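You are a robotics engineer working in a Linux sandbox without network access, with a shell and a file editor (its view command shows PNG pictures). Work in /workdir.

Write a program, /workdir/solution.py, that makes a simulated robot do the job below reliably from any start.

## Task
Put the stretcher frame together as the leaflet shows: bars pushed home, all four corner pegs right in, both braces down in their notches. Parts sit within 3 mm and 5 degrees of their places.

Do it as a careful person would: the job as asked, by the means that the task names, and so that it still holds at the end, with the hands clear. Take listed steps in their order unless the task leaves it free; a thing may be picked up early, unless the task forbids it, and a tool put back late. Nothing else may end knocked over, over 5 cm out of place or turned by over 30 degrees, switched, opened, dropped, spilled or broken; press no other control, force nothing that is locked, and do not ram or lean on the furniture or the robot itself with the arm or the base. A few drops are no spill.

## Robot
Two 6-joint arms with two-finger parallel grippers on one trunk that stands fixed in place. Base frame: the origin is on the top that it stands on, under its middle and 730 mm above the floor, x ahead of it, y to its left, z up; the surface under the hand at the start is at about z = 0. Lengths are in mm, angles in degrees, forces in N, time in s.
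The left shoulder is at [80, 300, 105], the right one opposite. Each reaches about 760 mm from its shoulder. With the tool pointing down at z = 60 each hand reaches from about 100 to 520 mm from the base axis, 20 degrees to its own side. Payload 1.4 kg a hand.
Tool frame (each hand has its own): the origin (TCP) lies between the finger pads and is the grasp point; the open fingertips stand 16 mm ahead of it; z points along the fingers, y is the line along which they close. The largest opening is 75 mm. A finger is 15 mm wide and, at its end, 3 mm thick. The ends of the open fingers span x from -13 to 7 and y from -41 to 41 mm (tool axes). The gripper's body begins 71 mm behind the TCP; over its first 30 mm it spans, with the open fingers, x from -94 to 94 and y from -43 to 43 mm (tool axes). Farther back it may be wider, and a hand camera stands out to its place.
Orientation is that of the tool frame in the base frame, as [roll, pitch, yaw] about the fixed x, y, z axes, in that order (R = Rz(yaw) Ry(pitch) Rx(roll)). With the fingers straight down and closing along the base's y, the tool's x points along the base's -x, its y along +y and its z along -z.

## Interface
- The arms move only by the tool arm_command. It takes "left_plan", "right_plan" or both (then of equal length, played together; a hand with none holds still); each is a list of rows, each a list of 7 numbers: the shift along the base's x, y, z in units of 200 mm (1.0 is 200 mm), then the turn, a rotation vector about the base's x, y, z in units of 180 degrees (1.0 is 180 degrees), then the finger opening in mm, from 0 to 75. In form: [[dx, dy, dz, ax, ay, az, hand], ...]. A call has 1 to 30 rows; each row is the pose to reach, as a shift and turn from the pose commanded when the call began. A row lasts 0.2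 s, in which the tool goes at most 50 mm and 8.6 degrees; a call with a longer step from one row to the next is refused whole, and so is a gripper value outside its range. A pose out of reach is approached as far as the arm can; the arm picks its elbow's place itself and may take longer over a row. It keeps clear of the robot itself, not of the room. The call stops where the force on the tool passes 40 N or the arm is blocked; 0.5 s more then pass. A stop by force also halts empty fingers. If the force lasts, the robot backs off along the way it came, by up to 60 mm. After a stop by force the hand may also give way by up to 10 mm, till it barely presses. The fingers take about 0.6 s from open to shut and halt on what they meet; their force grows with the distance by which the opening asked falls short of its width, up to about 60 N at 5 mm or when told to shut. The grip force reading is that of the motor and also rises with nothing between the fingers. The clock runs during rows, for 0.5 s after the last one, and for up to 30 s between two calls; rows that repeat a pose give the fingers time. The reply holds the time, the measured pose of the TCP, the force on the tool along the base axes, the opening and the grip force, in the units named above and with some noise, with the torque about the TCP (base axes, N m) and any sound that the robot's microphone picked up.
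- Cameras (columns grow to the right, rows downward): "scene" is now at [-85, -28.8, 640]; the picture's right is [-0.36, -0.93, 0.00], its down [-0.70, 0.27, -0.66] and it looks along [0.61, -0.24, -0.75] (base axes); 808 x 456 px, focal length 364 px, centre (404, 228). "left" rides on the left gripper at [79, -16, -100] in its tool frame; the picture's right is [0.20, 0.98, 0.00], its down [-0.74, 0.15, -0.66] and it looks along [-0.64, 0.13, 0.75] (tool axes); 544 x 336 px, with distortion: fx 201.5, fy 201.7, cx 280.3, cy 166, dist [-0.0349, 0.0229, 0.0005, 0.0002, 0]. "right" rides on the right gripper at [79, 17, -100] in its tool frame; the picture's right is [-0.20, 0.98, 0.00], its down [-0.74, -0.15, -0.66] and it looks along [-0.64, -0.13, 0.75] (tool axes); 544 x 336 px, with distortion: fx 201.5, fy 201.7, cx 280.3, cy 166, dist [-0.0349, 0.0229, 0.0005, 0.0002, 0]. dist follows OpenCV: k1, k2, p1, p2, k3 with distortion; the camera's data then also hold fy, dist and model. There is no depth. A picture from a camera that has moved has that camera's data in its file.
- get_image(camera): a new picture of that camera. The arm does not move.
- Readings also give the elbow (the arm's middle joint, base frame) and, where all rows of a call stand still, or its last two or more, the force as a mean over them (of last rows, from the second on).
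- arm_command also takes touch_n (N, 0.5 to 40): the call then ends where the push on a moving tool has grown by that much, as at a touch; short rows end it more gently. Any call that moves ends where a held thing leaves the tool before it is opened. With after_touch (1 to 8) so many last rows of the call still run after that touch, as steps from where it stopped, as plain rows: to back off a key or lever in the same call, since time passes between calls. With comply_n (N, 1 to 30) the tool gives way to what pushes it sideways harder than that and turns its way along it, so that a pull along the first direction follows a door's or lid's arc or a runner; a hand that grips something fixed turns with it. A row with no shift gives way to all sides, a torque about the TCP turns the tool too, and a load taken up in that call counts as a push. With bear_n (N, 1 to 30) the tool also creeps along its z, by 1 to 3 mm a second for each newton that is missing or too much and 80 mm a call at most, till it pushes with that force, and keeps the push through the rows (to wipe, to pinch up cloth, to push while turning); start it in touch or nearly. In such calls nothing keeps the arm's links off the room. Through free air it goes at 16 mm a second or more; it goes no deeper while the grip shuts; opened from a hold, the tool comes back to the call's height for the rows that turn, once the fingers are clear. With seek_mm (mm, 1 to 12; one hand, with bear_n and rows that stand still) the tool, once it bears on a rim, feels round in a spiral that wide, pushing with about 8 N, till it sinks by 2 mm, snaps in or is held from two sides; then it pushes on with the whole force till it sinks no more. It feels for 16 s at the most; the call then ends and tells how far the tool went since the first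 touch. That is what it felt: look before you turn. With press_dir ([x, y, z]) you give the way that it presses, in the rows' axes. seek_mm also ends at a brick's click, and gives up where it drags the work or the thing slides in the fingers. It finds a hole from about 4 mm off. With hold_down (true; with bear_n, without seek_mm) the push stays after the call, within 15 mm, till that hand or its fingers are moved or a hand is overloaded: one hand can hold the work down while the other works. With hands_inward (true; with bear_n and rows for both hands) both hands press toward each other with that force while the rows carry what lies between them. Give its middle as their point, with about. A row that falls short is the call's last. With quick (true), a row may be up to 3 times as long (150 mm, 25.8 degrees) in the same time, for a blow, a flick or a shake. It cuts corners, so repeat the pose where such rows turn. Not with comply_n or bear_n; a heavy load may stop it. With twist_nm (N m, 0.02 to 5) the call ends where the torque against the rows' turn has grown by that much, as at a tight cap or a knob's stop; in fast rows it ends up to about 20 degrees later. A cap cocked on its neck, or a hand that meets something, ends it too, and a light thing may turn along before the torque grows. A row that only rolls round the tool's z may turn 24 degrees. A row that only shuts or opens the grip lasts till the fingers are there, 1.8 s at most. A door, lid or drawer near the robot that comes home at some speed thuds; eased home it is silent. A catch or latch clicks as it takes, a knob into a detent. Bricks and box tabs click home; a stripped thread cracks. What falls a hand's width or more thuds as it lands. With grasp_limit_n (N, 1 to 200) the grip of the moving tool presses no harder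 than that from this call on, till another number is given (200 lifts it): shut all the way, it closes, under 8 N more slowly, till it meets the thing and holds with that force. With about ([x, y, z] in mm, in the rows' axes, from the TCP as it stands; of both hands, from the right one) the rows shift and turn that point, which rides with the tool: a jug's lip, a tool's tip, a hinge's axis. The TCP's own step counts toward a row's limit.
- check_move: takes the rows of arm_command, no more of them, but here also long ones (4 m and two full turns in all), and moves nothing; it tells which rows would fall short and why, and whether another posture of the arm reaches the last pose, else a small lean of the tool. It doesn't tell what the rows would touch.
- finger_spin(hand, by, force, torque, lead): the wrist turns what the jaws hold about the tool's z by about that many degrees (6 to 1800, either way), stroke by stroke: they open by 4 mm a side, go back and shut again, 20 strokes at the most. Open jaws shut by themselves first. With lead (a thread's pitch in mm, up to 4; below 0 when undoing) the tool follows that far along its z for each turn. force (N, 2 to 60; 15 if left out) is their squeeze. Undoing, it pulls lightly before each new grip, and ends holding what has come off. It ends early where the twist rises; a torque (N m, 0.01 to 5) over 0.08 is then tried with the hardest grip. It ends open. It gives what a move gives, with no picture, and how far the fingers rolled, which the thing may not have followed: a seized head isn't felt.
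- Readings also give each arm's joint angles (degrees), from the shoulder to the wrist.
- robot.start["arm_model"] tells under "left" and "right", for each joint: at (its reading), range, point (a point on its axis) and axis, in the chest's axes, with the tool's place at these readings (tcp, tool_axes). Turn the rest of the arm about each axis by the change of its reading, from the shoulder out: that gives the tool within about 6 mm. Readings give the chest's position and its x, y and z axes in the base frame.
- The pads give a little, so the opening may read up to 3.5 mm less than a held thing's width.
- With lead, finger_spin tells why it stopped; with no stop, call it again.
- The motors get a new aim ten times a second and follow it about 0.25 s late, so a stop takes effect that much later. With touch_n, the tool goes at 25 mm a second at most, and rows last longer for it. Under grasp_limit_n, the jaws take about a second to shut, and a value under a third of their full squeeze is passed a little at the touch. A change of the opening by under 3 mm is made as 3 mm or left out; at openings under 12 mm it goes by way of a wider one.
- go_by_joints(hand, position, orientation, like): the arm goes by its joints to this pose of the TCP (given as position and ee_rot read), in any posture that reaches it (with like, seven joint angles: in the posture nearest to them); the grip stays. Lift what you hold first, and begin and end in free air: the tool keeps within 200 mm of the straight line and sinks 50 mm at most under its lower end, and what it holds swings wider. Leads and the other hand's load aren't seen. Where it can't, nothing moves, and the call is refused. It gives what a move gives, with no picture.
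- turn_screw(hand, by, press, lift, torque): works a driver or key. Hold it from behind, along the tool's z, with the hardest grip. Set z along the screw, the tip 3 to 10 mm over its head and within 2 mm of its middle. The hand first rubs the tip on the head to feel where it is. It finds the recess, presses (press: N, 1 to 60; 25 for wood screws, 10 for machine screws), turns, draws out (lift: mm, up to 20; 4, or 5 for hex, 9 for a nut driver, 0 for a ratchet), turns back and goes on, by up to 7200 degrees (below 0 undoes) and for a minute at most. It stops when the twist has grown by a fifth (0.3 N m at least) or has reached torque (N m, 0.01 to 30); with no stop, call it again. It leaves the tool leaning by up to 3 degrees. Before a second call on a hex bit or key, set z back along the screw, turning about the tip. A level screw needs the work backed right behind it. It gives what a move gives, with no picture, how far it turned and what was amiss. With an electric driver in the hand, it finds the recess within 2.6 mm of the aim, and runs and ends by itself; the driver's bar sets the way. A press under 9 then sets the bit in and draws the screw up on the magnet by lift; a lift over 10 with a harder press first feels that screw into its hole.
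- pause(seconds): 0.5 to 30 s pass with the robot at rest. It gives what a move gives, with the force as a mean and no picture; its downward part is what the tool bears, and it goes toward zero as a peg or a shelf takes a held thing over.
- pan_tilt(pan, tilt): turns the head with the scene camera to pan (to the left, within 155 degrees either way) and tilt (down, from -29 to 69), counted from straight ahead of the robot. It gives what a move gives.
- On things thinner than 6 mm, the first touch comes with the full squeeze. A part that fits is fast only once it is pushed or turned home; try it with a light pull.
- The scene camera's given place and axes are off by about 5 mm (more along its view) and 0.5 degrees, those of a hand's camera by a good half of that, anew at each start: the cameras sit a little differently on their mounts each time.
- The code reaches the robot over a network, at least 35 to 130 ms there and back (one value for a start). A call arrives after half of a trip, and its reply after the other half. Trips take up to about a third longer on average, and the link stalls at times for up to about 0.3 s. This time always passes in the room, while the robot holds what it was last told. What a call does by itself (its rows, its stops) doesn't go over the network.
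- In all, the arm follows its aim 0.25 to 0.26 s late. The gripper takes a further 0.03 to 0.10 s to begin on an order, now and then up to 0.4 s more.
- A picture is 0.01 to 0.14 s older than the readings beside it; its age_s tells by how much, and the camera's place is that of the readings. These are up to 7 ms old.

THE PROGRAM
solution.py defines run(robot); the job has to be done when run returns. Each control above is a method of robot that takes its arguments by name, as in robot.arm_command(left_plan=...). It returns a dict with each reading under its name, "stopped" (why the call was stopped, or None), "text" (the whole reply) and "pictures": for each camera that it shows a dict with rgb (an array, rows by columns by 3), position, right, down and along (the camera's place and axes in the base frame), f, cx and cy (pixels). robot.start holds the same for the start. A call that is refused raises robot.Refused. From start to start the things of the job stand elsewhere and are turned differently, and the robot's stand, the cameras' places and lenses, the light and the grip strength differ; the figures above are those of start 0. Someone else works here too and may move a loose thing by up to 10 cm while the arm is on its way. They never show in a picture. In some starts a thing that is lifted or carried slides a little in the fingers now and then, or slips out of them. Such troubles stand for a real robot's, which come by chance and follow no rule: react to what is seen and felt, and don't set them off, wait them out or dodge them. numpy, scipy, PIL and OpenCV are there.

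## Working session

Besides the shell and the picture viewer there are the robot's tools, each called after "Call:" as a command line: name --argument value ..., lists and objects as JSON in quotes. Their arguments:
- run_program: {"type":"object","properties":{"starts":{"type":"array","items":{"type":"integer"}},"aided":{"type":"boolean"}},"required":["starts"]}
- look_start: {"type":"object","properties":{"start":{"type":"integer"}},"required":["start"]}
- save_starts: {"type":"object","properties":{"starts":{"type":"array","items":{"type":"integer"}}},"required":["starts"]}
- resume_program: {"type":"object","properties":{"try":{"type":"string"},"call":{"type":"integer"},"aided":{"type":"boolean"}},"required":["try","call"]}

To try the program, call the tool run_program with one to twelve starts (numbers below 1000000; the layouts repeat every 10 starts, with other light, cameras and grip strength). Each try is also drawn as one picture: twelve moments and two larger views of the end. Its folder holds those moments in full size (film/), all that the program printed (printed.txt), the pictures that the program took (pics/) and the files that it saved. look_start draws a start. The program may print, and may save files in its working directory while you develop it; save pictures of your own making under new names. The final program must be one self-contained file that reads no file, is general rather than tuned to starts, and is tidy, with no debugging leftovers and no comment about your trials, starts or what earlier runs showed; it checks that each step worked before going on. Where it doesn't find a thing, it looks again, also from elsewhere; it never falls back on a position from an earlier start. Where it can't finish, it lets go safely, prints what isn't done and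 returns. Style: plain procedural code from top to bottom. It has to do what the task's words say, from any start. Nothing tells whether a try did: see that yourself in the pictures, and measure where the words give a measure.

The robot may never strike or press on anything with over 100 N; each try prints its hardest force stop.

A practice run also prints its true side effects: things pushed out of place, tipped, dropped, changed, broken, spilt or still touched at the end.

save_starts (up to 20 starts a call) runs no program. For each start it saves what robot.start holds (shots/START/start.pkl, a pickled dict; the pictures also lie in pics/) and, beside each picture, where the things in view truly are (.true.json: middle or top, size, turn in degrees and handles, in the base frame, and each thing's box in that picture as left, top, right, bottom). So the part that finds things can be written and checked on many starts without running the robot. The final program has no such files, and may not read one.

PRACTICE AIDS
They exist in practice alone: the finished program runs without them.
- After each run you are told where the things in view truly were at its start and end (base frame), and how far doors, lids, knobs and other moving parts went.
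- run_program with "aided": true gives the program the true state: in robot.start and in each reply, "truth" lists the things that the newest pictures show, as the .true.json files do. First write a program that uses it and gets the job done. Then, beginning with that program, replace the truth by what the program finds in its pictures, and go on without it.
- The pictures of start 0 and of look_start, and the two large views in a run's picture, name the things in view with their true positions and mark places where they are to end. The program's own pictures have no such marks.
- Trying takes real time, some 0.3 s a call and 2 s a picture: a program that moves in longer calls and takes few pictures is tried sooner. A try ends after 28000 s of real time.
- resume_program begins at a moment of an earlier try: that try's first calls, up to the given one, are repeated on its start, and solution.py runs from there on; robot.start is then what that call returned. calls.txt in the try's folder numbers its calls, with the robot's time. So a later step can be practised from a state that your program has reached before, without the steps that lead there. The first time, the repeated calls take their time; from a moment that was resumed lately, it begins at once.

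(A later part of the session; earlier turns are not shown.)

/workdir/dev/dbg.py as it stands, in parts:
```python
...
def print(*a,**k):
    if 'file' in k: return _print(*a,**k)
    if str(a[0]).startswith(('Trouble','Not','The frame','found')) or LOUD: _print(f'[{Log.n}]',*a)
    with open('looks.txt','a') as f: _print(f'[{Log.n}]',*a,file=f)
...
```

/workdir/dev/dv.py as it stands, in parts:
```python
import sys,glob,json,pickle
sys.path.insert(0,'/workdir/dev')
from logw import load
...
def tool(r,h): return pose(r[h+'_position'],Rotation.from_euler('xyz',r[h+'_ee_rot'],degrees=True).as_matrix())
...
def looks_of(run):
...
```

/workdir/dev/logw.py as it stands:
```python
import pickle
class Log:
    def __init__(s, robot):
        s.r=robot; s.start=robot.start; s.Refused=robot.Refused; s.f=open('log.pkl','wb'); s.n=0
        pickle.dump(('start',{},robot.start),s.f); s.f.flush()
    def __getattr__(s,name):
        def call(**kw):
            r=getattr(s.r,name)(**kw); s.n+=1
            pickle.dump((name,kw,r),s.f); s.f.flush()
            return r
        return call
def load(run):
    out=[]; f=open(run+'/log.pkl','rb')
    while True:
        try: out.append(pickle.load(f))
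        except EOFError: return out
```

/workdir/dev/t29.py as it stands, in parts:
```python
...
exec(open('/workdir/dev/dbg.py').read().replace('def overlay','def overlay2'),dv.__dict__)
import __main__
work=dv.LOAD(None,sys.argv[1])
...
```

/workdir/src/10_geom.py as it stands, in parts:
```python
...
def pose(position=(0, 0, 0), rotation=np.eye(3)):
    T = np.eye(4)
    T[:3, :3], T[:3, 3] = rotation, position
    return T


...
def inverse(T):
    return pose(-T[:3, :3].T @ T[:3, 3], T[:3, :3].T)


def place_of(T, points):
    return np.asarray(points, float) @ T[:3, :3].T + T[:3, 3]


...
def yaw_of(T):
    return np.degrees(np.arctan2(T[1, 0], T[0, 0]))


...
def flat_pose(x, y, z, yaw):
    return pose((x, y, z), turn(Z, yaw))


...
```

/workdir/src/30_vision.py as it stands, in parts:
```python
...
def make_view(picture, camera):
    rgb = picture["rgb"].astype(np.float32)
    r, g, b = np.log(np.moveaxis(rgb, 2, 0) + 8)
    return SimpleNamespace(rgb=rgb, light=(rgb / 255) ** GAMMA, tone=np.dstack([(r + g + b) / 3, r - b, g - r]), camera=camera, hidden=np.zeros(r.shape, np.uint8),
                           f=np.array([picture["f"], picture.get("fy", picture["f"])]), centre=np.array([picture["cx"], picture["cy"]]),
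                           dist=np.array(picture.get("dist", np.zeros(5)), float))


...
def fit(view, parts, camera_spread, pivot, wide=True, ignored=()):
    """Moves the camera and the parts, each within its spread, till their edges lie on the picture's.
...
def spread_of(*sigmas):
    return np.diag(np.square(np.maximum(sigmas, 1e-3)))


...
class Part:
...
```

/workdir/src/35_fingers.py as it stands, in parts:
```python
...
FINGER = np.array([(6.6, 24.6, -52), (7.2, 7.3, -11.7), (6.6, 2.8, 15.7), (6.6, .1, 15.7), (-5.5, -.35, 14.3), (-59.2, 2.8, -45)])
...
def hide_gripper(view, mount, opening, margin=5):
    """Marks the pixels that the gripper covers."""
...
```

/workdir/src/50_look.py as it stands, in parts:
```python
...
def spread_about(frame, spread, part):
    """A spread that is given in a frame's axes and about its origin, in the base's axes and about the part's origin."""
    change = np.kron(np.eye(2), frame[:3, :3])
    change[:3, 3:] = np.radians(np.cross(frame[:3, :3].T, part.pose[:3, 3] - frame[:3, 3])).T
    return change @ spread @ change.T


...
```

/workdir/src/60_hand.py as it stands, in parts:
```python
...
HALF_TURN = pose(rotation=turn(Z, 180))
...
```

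```bash
cd /workdir && cat runs/027_start53/printed.txt | cut -c1-220
```

```text
[501] frame A [ 261.6 -301.8  -89.9] S0 [-0.07, -0.12, -0.11] S1 [-0.29, -1.04, -0.03] B [0.56, -0.04, -0.12] sb [-0.99, -0.38, -0.12]
[530] [ 0. -4. 13.  9.] arm dip -0.8 cam dip -0.7 vis dip -1.5 true |0.5| roll 8.7 low edge true 9.7 arm 10.8 across [-3.2 -1.4] along -5.7 lap -0.3 F [ 0.6 -0.8  3. ]
[532] [ 0. -4.  4.  9.] arm dip -0.5 cam dip -0.4 vis dip -1.5 true |-0.1| roll 8.6 low edge true 7.7 arm 8.7 across [-3.6 -1.9] along -5.4 lap -0.3 F [1.1 1.3 6.6]
[534] [-3.  -1.   3.5  9. ] arm dip -0.4 cam dip -0.3 vis dip -1.6 true |-0.1| roll 8.8 low edge true 7.7 arm 7.9 across [-2.5 -1.6] along -5.7 lap -0.1 F [-6.7 -0.8  2.1]
[536] [3. 2. 3. 9.] arm dip -0.2 cam dip -0.2 vis dip -1.6 true |0.4| roll 9.3 low edge true 5.6 arm 6.2 across [-0.9 -0.1] along -3.9 lap -0.4 F [-6.3  3.1  2.2]
[538] [-3.   5.   2.5  9. ] arm dip -0.3 cam dip -0.3 vis dip -1.8 true |0.6| roll 9.5 low edge true 5.5 arm 5.5 across [-0.7  0.4] along -4.6 lap -0.2 F [-6.9 -2.   2.5]
[540] [3.  6.  1.5 8. ] arm dip -0.2 cam dip -0.2 vis dip -1.9 true |0.8| roll 8.8 low edge true 5.7 arm 6.3 across [-0.6  0.8] along -4.4 lap -0.0 F [5.8 2.5 3.4]
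[542] [0. 4. 1. 7.] arm dip -0.1 cam dip -0.1 vis dip -1.8 true |0.7| roll 7.5 low edge true 4.9 arm 6.0 across [0.2 1.2] along -4.7 lap 1.1 F [ 5.1 -2.2  4.3]
[544] [-7.  1. -1.  2.] arm dip -0.2 cam dip -0.2 vis dip -1.7 true |0.8| roll 1.7 low edge true 5.1 arm 5.6 across [0.3 0.8] along -5.0 lap 0.5 F [5.8 0.4 5.2]
[546] [-3.   0.5  3.4  2. ] arm dip 0.7 cam dip 0.7 vis dip -0.9 true |0.1| roll 1.6 low edge true 5.2 arm 6.0 across [0.8 0.8] along -4.8 lap 0.7 F [-0.7  2.1 -2.8]
[548] [0.  0.5 3.4 2. ] arm dip 1.2 cam dip 1.3 vis dip -0.2 true |0.6| roll 1.5 low edge true 5.2 arm 5.4 across [0.1 0.4] along -4.5 lap 0.3 F [0.4 2.1 6.2]
[550] [3.  0.5 3.4 2. ] arm dip 1.3 cam dip 1.5 vis dip -0.1 true |0.8| roll 1.5 low edge true 5.2 arm 5.3 across [-1.1  1.1] along -3.7 lap -0.1 F [-1.   3.3  6.3]
[552] [6.  0.5 3.4 2. ] arm dip 1.5 cam dip 1.8 vis dip 0.2 true |1.0| roll 1.5 low edge true 5.2 arm 5.2 across [-1.3  1.1] along -2.1 lap -0.3 F [-1.6  2.7  6.1]
[554] [9.  0.5 3.4 2. ] arm dip 1.6 cam dip 1.8 vis dip 0.2 true |1.0| roll 2.0 low edge true 2.1 arm 2.5 across [-1.4  2.5] along 0.3 lap 0.5 F [-5.3  3.9 -0.5]
[556] [ 1.5  1.5 -2.   1. ] arm dip 1.3 cam dip 1.4 vis dip -0.4 true |-0.1| roll 0.7 low edge true 0.3 arm 0.4 across [-0.5  3.1] along 0.4 lap 1.1 F [5.6 0.7 3.4]
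[558] [-1.5  0.  -3.5  0. ] arm dip 1.2 cam dip 1.3 vis dip -0.5 true |-0.0| roll 0.3 low edge true 0.4 arm 0.6 across [-0.7  3.3] along -0.3 lap 1.0 F [ 5.6 -2.9  4.2]
[560] [ 0.   0.  -3.5  0. ] arm dip 1.2 cam dip 1.3 vis dip -0.5 true |-0.0| roll 0.4 low edge true 0.4 arm -0.2 across [-0.9  3.4] along -0.3 lap 0.9 F [-1.1  1.5  7.3]
[561]   True
[561] => -7 0 1 True [([351.0, -307.0, 28.0], 90.0, 1, [22.0, 33.0])] inhand pitch 1.9
[569] [ 0. -4. 13.  9.] arm dip 2.1 cam dip 2.1 vis dip -0.7 true |1.2| roll 9.3 low edge true 9.5 arm 10.5 across [-4.5 -3.9] along -7.2 lap -1.4 F [ 4.3 -1.4  1.5]
[571] [ 0. -4.  4.  9.] arm dip 2.1 cam dip 2.2 vis dip -0.7 true |0.8| roll 9.2 low edge true 7.6 arm 6.8 across [-3.5 -4.2] along -7.6 lap -1.3 F [-1.3  1.1  7.6]
[573] [-3.  -1.   3.5  9. ] arm dip 2.0 cam dip 1.9 vis dip -1.0 true |0.3| roll 10.4 low edge true 6.3 arm 6.7 across [-4.2 -4.3] along -7.8 lap -1.6 F [ 3.5 -2.6  4. ]
[575] [3. 2. 3. 9.] arm dip 2.2 cam dip 2.3 vis dip -0.5 true |0.7| roll 10.5 low edge true 6.3 arm 6.8 across [-0.7 -3. ] along -7.3 lap -1.0 F [5.2 1.5 4. ]
[577] [-3.   5.   2.5  9. ] arm dip 2.1 cam dip 2.1 vis dip -0.8 true |0.4| roll 11.2 low edge true 5.2 arm 5.4 across [-0.  -2.3] along -7.6 lap -0.5 F [ 4.7 -3.1  3.9]
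[579] [3.  6.  1.5 8. ] arm dip 2.4 cam dip 2.6 vis dip -0.4 true |0.5| roll 10.2 low edge true 5.4 arm 4.5 across [ 0.2 -2.2] along -6.9 lap -0.4 F [-4.7  3.4 -0.3]
[581] [0. 4. 1. 7.] arm dip 2.6 cam dip 2.7 vis dip -0.4 true |0.6| roll 8.9 low edge true 5.6 arm 4.8 across [-0.3 -2.1] along -7.0 lap -0.4 F [-5.9 -2.2  1. ]
[583] [-7.  1. -1.  2.] arm dip 3.1 cam dip 3.2 vis dip 0.2 true |1.8| roll 3.3 low edge true 5.8 arm 5.3 across [-0.3 -2.1] along -7.6 lap -0.4 F [-6.1 -2.9  3.7]
[585] [-3.   0.5  3.8  2. ] arm dip 3.1 cam dip 3.3 vis dip 0.2 true |1.9| roll 3.3 low edge true 5.8 arm 6.3 across [-0.6 -2.1] along -6.3 lap -0.5 F [-0.6  1.8 -2. ]
[587] [0.  0.5 3.8 2. ] arm dip 3.1 cam dip 3.3 vis dip 0.3 true |1.9| roll 3.2 low edge true 5.8 arm 5.2 across [ 0.2 -2. ] along -5.9 lap -0.3 F [-2.8  3.4  4.8]
[589] [3.  0.5 3.8 2. ] arm dip 3.1 cam dip 3.3 vis dip 0.4 true |1.9| roll 2.7 low edge true 5.9 arm 5.6 across [ 0.3 -2. ] along -1.7 lap -0.4 F [-3.9  2.2 -0.7]
[591] [6.  0.5 3.8 2. ] arm dip 3.2 cam dip 3.5 vis dip 0.5 true |2.1| roll 2.7 low edge true 5.9 arm 5.1 across [ 0.1 -2.3] along 0.8 lap -0.4 F [-4.8  2.8  0.4]
[593] [9.  0.5 3.8 2. ] arm dip 3.1 cam dip 3.4 vis dip 0.5 true |2.1| roll 2.7 low edge true 4.9 arm 4.8 across [-0.3 -3.9] along 3.2 lap -1.2 F [-5.7  2.3  0.5]
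[595] [12.   0.5  3.8  2. ] arm dip 3.1 cam dip 3.4 vis dip 0.5 true |2.1| roll 2.7 low edge true 4.9 arm 4.8 across [-0.4 -4.2] along 5.5 lap -1.4 F [-5.5  2.5  0.6]
[597] [3.  0.5 3.8 2. ] arm dip 3.2 cam dip 3.2 vis dip 0.4 true |2.1| roll 2.8 low edge true 5.9 arm 6.0 across [-1.8 -3.7] along 2.7 lap -1.8 F [ 4.8 -3.4  2.9]
[599] [-1.   0.5  3.8  2. ] arm dip 2.6 cam dip 2.7 vis dip -0.0 true |2.0| roll 3.3 low edge true 5.8 arm 5.9 across [-1.8 -3.9] along 1.7 lap -1.9 F [ 4.7 -4.5  3.7]
[601] [-4.   0.5  3.8  2. ] arm dip 2.6 cam dip 2.5 vis dip -0.1 true |2.0| roll 3.2 low edge true 4.8 arm 5.4 across [-1.8 -4.2] along 1.2 lap -2.1 F [-2.4 -5.9  5.2]
[603] [-7.   0.5  3.8  2. ] arm dip 2.1 cam dip 2.1 vis dip -0.3 true |2.0| roll 3.2 low edge true 4.8 arm 5.4 across [-2.1 -4. ] along 0.3 lap -2.2 F [-0.4 -6.4  6. ]
[605] [-10.    0.5   3.8   2. ] arm dip 2.1 cam dip 2.0 vis dip -0.3 true |2.1| roll 3.1 low edge true 5.8 arm 5.6 across [-2.4 -4.1] along -1.2 lap -2.3 F [-0.9 -6.3  5.9]
[606]   False
[606] => -7 0 -1 False [([352.0, -304.0, 34.0], 89.0, 4, [22.0, 45.0])] inhand pitch 2.5
[626] [ 0. -4. 13.  9.] arm dip 3.1 cam dip 3.1 vis dip 1.2 true |3.1| roll 9.6 low edge true 11.5 arm 13.4 across [-4.4 -3.3] along -8.4 lap 1.9 F [ 4.2 -2.1 -1.8]
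[628] [ 0. -4.  4.  9.] arm dip 2.5 cam dip 2.4 vis dip 0.4 true |2.0| roll 8.8 low edge true 8.7 arm 8.7 across [-5.3 -4.9] along -8.0 lap 1.5 F [ 3.2 -0.4  7.6]
[630] [-3.  -1.   3.5  9. ] arm dip 2.4 cam dip 2.3 vis dip 0.3 true |1.9| roll 9.4 low edge true 8.5 arm 7.9 across [-4.3 -4.9] along -8.0 lap 1.4 F [-6.1 -0.3  3. ]
[632] [3. 2. 3. 9.] arm dip 2.5 cam dip 2.4 vis dip 0.5 true |1.9| roll 9.9 low edge true 7.4 arm 8.1 across [-4.4 -4. ] along -7.3 lap 1.3 F [-5.6  4.4  2.1]
[634] [-3.   5.   2.5  9. ] arm dip 2.4 cam dip 2.3 vis dip 0.3 true |1.7| roll 10.1 low edge true 7.4 arm 7.3 across [-2.7 -3.9] along -7.6 lap 1.5 F [-7.1 -1.6  3.2]
[636] [3.  6.  1.5 8. ] arm dip 2.5 cam dip 2.6 vis dip 0.4 true |1.8| roll 9.3 low edge true 7.6 arm 8.2 across [-3.1 -4.4] along -7.2 lap 0.9 F [4.2 1.6 6.6]
[638] [0. 4. 1. 7.] arm dip 2.8 cam dip 2.8 vis dip 0.5 true |1.7| roll 7.9 low edge true 7.8 arm 8.5 across [-2.3 -5. ] along -7.7 lap 0.8 F [ 5.4 -1.8  7. ]
[640] [-7.  1. -1.  2.] arm dip 3.1 cam dip 3.1 vis dip 0.5 true |1.5| roll 2.5 low edge true 10.0 arm 10.2 across [-2.3 -7.1] along -8.5 lap -0.2 F [3.3 0.  9.9]
[641]   False
[641] => -7 1 1 False [([341.0, -292.0, 38.0], 86.0, 3, [28.0, 48.0])] inhand pitch 2.7
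[654] [ 0. -4. 13.  9.] arm dip 2.8 cam dip 2.9 vis dip -1.0 true |0.4| roll 9.1 low edge true 11.6 arm 11.8 across [-4.5 -4.2] along 6.4 lap -1.6 F [0.7 2.  3.5]
[656] [ 0. -4.  4.  9.] arm dip 3.5 cam dip 3.6 vis dip -0.9 true |0.6| roll 8.8 low edge true 9.7 arm 8.4 across [-3.7 -5.6] along 6.3 lap -1.5 F [1.  0.5 7.8]
[658] [-3.  -1.   3.5  9. ] arm dip 3.4 cam dip 3.5 vis dip -1.1 true |1.0| roll 9.1 low edge true 8.6 arm 7.5 across [ 1.3 -5.5] along 5.2 lap -0.7 F [-4.7 -1.5  3.6]
[660] [3. 2. 3. 9.] arm dip 3.4 cam dip 3.4 vis dip -1.2 true |1.5| roll 9.6 low edge true 7.5 arm 6.5 across [ 0.6 -4.7] along 6.5 lap -0.6 F [-6.4  3.8  1.2]
[662] [-3.   5.   2.5  9. ] arm dip 3.4 cam dip 3.4 vis dip -1.3 true |1.5| roll 10.0 low edge true 7.4 arm 5.8 across [ 1.3 -3.7] along 6.4 lap -0.3 F [-7.8 -1.5  2.9]
[664] [3.  6.  1.5 8. ] arm dip 3.4 cam dip 3.5 vis dip -1.2 true |1.8| roll 9.0 low edge true 7.6 arm 6.8 across [ 1.2 -3.3] along 7.0 lap 0.0 F [3.9 3.  5.7]
[666] [0. 4. 1. 7.] arm dip 3.3 cam dip 3.4 vis dip -1.3 true |1.7| roll 7.6 low edge true 6.9 arm 6.2 across [ 1.4 -3.2] along 6.7 lap 0.3 F [ 5.1 -1.   6.4]
[668] [ 7.  1. -1.  2.] arm dip 3.3 cam dip 3.4 vis dip -1.3 true |2.3| roll 2.0 low edge true 6.1 arm 4.6 across [ 1. -4.] along 5.9 lap -0.3 F [3.2 1.6 6. ]
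[670] [3.  0.5 3.3 2. ] arm dip 3.5 cam dip 3.5 vis dip -1.2 true |2.2| roll 1.9 low edge true 6.1 arm 5.0 across [ 1.2 -3.2] along 3.8 lap -0.1 F [-2.7 -1.6 -3.7]
[672] [0.  0.5 3.3 2. ] arm dip 3.5 cam dip 3.5 vis dip -1.2 true |2.3| roll 1.9 low edge true 6.1 arm 4.0 across [ 1.5 -2.9] along 2.9 lap 0.3 F [-2.9 -2.4  6.5]
[674] [-3.   0.5  3.3  2. ] arm dip 3.5 cam dip 3.5 vis dip -1.2 true |2.3| roll 1.9 low edge true 6.1 arm 3.9 across [ 1.5 -2.6] along 0.7 lap 0.3 F [-2.4 -3.7  6.4]
[676] [-6.   0.5  3.3  2. ] arm dip 3.4 cam dip 3.5 vis dip -1.1 true |2.3| roll 1.9 low edge true 6.1 arm 3.9 across [ 1.7 -2.6] along -2.3 lap 0.3 F [-0.8 -3.2  6.5]
[678] [-9.   0.5  3.3  2. ] arm dip 3.5 cam dip 3.5 vis dip -1.2 true |2.3| roll 1.9 low edge true 6.1 arm 4.0 across [ 1.9 -2.9] along -3.5 lap -0.0 F [-0.9 -4.7  5.6]
[680] [-12.    0.5   3.3   2. ] arm dip 3.4 cam dip 3.5 vis dip -1.2 true |2.3| roll 1.9 low edge true 6.1 arm 3.8 across [ 1.8 -3.2] along -4.5 lap -0.1 F [-1.1 -6.2  6.5]
[682] [-3.   0.5  3.3  2. ] arm dip 3.6 cam dip 3.6 vis dip -1.1 true |2.3| roll 2.1 low edge true 6.1 arm 4.0 across [ 0.9 -2.7] along -3.2 lap -0.2 F [-4.3  2.8  0.2]
[684] [1.  0.5 3.3 2. ] arm dip 4.3 cam dip 4.3 vis dip -0.4 true |2.3| roll 1.9 low edge true 6.1 arm 3.9 across [ 0.7 -2.1] along -2.0 lap -0.3 F [0.4 2.3 5.6]
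[686] [4.  0.5 3.3 2. ] arm dip 4.3 cam dip 4.4 vis dip -0.4 true |2.4| roll 1.8 low edge true 6.1 arm 3.7 across [ 0.7 -2.2] along 0.1 lap -0.3 F [-0.8  2.7  5.7]
[688] [7.  0.5 3.3 2. ] arm dip 4.3 cam dip 4.3 vis dip -0.6 true |2.4| roll 1.7 low edge true 6.2 arm 3.8 across [ 1.2 -0.1] along 5.2 lap 0.1 F [-6.3  2.7  0.5]
[690] [10.   0.5  3.3  2. ] arm dip 4.2 cam dip 4.3 vis dip -0.5 true |2.4| roll 1.6 low edge true 6.2 arm 3.7 across [ 1.3 -0.5] along 6.6 lap 0.1 F [-0.8  3.3  5. ]
[691]   False
[691] => 7 0 1 False [([348.0, -305.0, 34.0], 88.0, 3, [22.0, 46.0])] inhand pitch 4.9
```

```bash
cd /workdir && cat > dev/t33.py <<'E'
import sys,re; sys.path.insert(0,'/workdir/dev')
from dv import *
import dv
def parts_of(r):
    return [Part(p['kind'],p['pose'].copy(),p['spread'].copy(),held=p['held']) for p in r[3]]
def first_grasps(run,kind):
    D=looks_of(run); was=False
    for n in sorted(D):
        r=D[n]; held=[p for p in r[3] if p['held']]
        if held and not was and held[0]['kind']==kind and held[0]['pose'][2,3]<15: yield n,r
        was=bool(held)
if __name__=='__main__':
  for kind in sys.argv[2:]:
    R=[]
    for run in sorted(glob.glob(sys.argv[1])):
      for n,r in first_grasps(run,kind):
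        P=parts_of(r); b=[p for p in P if p.held][0]; tool=r[2]@inverse(r[4])
        if (inverse(b.pose)@tool)[0,0]>0: b.pose=b.pose@HALF_TURN
        flat=flat_pose(*b.pose[:2,3],12,yaw_of(b.pose)); out=[]
        for zs in (.1,3):
            Q=[replace(p) for p in P]; q=[p for p in Q if p.held][0]; q.pose=flat.copy(); q.spread=spread_about(tool,spread_of(.4,2,zs,.03,3,2),q)
            view=make_view(r[1],r[2]); hide_gripper(view,r[4],r[5])
            fit(view,Q,spread_of(.3,.3,.3,.1,.1,.1),tool[:3,3],False)
            o=inverse(flat)@q.pose; ih=inverse(q.pose)@view.camera@inverse(r[4])
            out+=[-np.degrees(o[2,0]),place_of(o,(-32,0,0))[2]]
        out+=[ih[1,3],np.degrees(ih[0,1])]
        R.append(out); print(run[5:],n,kind,'dip,z | dip,z | y, yaw in hand',np.array(out),round(q.seen),'tips',place_of(ih,FINGER[3:5]).mean(0))
    print(np.mean(R,0),np.std(R,0))
E
python3 dev/t33.py 'runs/02[45]_*' 'long brace' 'short brace'
```

```text
024_start40 444 long brace dip,z | dip,z | y, yaw in hand [-2.3   2.4  -2.12  2.98 -0.17  0.23] 62 tips [-92.33  -0.24   2.57]
024_start41 616 long brace dip,z | dip,z | y, yaw in hand [-1.95  0.02  0.02 -0.05  0.14  0.34] 55 tips [-31.93   0.02   3.42]
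024_start42 516 long brace dip,z | dip,z | y, yaw in hand [-0.92 -0.01 -0.45 -0.54  0.4   0.13] 64 tips [-30.44   0.19   3.7 ]
024_start43 673 long brace dip,z | dip,z | y, yaw in hand [-1.12 -0.03 -0.02 -0.14  0.33  0.15] 55 tips [-31.87   0.03   2.43]
024_start44 520 long brace dip,z | dip,z | y, yaw in hand [ 0.12  0.02 -0.62  0.62 -0.06  0.1 ] 86 tips [-31.85  -0.24   3.03]
024_start46 649 long brace dip,z | dip,z | y, yaw in hand [-1.08  0.   -0.76 -0.35  0.27  0.45] 62 tips [-33.7    0.02   2.74]
024_start47 572 long brace dip,z | dip,z | y, yaw in hand [-1.11  0.02 -0.76 -0.45  0.28  0.35] 60 tips [-33.98   0.23   2.68]
024_start48 717 long brace dip,z | dip,z | y, yaw in hand [ 0.1  -0.03 -0.08  0.14  0.24  0.22] 60 tips [-31.85   0.11   3.83]
024_start52 630 long brace dip,z | dip,z | y, yaw in hand [ 0.91 -0.   -0.42  1.5  -0.15  0.15] 116 tips [-32.45  -0.29   0.62]
025_start49 541 long brace dip,z | dip,z | y, yaw in hand [ 0.61  0.03 -0.53  1.36 -0.14  0.18] 92 tips [-32.38  -0.21   2.17]
025_start50 583 long brace dip,z | dip,z | y, yaw in hand [-1.09 -0.   -1.02 -0.09  0.29  0.84] 58 tips [-32.46   0.2    2.67]
025_start51 532 long brace dip,z | dip,z | y, yaw in hand [ 0.45  0.04 -0.45  0.99 -0.12  0.39] 119 tips [-32.83  -0.22   1.04]
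025_start53 512 long brace dip,z | dip,z | y, yaw in hand [ 0.82  0.06 -1.01  2.06 -0.27  0.22] 122 tips [-32.13  -0.41   0.05]
025_start53 604 long brace dip,z | dip,z | y, yaw in hand [-0.02  0.03 -0.53  0.63  0.01  0.05] 121 tips [-32.03  -0.12   1.17]
025_start54 631 long brace dip,z | dip,z | y, yaw in hand [-1.02  0.   -0.88 -0.06  0.18  0.31] 60 tips [-32.42   0.07   3.54]
025_start55 679 long brace dip,z | dip,z | y, yaw in hand [ 0.39  0.    0.41 -0.02  0.36 -0.11] 63 tips [-32.21   0.22   4.53]
025_start56 728 long brace dip,z | dip,z | y, yaw in hand [-0.28  0.03 -0.73  0.49  0.22  0.45] 64 tips [-31.08   0.01   3.21]
025_start56 887 long brace dip,z | dip,z | y, yaw in hand [-1.58 -0.05 -0.03 -0.02  0.11  0.53] 60 tips [-32.57  -0.05   2.37]
025_start57 561 long brace dip,z | dip,z | y, yaw in hand [-0.37  0.   -0.5   0.24  0.17  0.19] 64 tips [-32.16   0.08   3.83]
025_start58 650 long brace dip,z | dip,z | y, yaw in hand [ 0.28  0.02 -0.72  1.03 -0.07  0.08] 121 tips [-30.89  -0.22   3.04]
025_start59 561 long brace dip,z | dip,z | y, yaw in hand [ 2.17  0.06 -2.17  2.94 -0.61  0.89] 81 tips [-33.01  -0.72   0.2 ]
025_start65 536 long brace dip,z | dip,z | y, yaw in hand [-1.01 -0.03 -0.17 -0.79  0.39  0.26] 59 tips [-32.04   0.3    3.73]
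[-0.36  0.12 -0.62  0.57  0.08  0.29] [1.04 0.5  0.6  1.03 0.25 0.23]
024_start40 407 short brace dip,z | dip,z | y, yaw in hand [-0.11  0.01 -0.59 -0.68  0.19  0.45] 54 tips [-44.26   0.08   4.2 ]
024_start41 579 short brace dip,z | dip,z | y, yaw in hand [-0.19  0.02  0.01  0.11  0.16 -0.08] 58 tips [-45.24  -0.17   3.86]
024_start42 477 short brace dip,z | dip,z | y, yaw in hand [-0.01 -0.02 -0.57 -0.47  0.36  0.42] 70 tips [-44.92   0.12   3.42]
024_start43 615 short brace dip,z | dip,z | y, yaw in hand [-0.07 -0.03 -0.71 -0.67  0.3   0.5 ] 76 tips [-46.07   0.14   3.5 ]
024_start44 483 short brace dip,z | dip,z | y, yaw in hand [-0.1   0.01 -0.41 -0.29  0.18  0.45] 74 tips [-45.57   0.     1.84]
024_start45 716 short brace dip,z | dip,z | y, yaw in hand [-1.25  0.24 -1.61 -0.12  0.47  0.35] 75 tips [-44.99   0.26   4.39]
024_start46 587 short brace dip,z | dip,z | y, yaw in hand [-0.37  0.07 -0.49 -0.05  0.25  0.37] 74 tips [-43.78   0.03   2.29]
024_start47 534 short brace dip,z | dip,z | y, yaw in hand [-0.18  0.02 -0.53 -0.36  0.29  0.21] 60 tips [-44.61   0.23   3.11]
024_start48 633 short brace dip,z | dip,z | y, yaw in hand [ 0.27 -0.12 -0.41 -0.78  0.3   0.42] 67 tips [-44.67   0.08   3.42]
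024_start48 665 short brace dip,z | dip,z | y, yaw in hand [-0.02 -0.06 -0.17 -0.39 -0.02 -0.08] 132 tips [-45.99   0.01   3.65]
024_start52 594 short brace dip,z | dip,z | y, yaw in hand [ 0.44 -0.09  0.42 -0.11 -0.05  0.36] 116 tips [-45.16  -0.11   2.17]
025_start49 506 short brace dip,z | dip,z | y, yaw in hand [ 0.3  -0.08  0.23 -0.25  0.04  0.19] 91 tips [-44.81  -0.15   3.05]
025_start50 534 short brace dip,z | dip,z | y, yaw in hand [ 0.44 -0.14 -0.56 -1.09  0.13  0.32] 53 tips [-46.57   0.17   3.16]
025_start51 492 short brace dip,z | dip,z | y, yaw in hand [ 0.23 -0.03  0.27  0.07  0.08  0.25] 135 tips [-44.77  -0.12   3.03]
025_start53 476 short brace dip,z | dip,z | y, yaw in hand [ 0.03  0.02  0.04  0.28 -0.06  0.38] 129 tips [-44.1   -0.15   2.8 ]
025_start54 504 short brace dip,z | dip,z | y, yaw in hand [ 0.19 -0.07 -0.11 -0.42 -0.   -0.48] 79 tips [-45.6   -0.16   3.53]
025_start55 630 short brace dip,z | dip,z | y, yaw in hand [-0.12 -0.03 -0.58 -0.74  0.24  0.46] 71 tips [-44.39   0.15   3.67]
025_start56 660 short brace dip,z | dip,z | y, yaw in hand [-0.22  0.03 -0.76 -0.65  0.22  0.44] 77 tips [-44.52   0.11   4.56]
025_start57 524 short brace dip,z | dip,z | y, yaw in hand [-0.22  0.01 -0.78 -0.68  0.3   0.64] 88 tips [-44.51   0.17   3.98]
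025_start58 607 short brace dip,z | dip,z | y, yaw in hand [-0.14 -0.   -0.19 -0.34  0.23  0.33] 142 tips [-45.44  -0.06   2.84]
025_start59 525 short brace dip,z | dip,z | y, yaw in hand [ 0.05 -0.02  0.15  0.11 -0.04  0.2 ] 105 tips [-45.12  -0.14   1.7 ]
025_start65 487 short brace dip,z | dip,z | y, yaw in hand [ 0.06 -0.05 -0.25 -0.39  0.09  0.33] 66 tips [-44.78  -0.07   2.44]
[-0.04 -0.01 -0.34 -0.36  0.17  0.29] [0.34 0.08 0.44 0.34 0.14 0.24]
```

```bash
cd /workdir && ls && wc -l src/*.py && cat mk mkr && ls runs 2>/dev/null | tail -30
```

```text
bak
dev
mk
mkr
pics
runs
shots
solution.py
src
start0
tmp
   71 src/10_geom.py
   81 src/20_models.py
  237 src/30_vision.py
   52 src/35_fingers.py
  261 src/40_arm.py
  106 src/45_search.py
  132 src/50_look.py
  252 src/60_hand.py
  406 src/70_job.py
  137 src/80_run.py
 1735 total
#!/bin/bash
cd /workdir; cat src/[0-9]*.py dev/dbg.py dev/$1.py > solution.py; python3 -m py_compile solution.py; rm -rf __pycache__
#!/bin/bash
# mkr driver run call
cd /workdir; cat src/[0-9]*.py dev/dbg.py dev/$1.py | sed "s#__CK__#/workdir/runs/$2/ck_$3.pkl#" > solution.py; python3 -m py_compile solution.py; rm -rf __pycache__
020_start31
021_start31
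022_start31
023_start31
024_start40
024_start41
024_start42
024_start43
024_start44
024_start45
024_start46
024_start47
024_start48
024_start49
024_start52
024_start55
025_start45
025_start49
025_start50
025_start51
025_start53
025_start54
025_start55
025_start56
025_start57
025_start58
025_start59
025_start65
026_start56
027_start53
```

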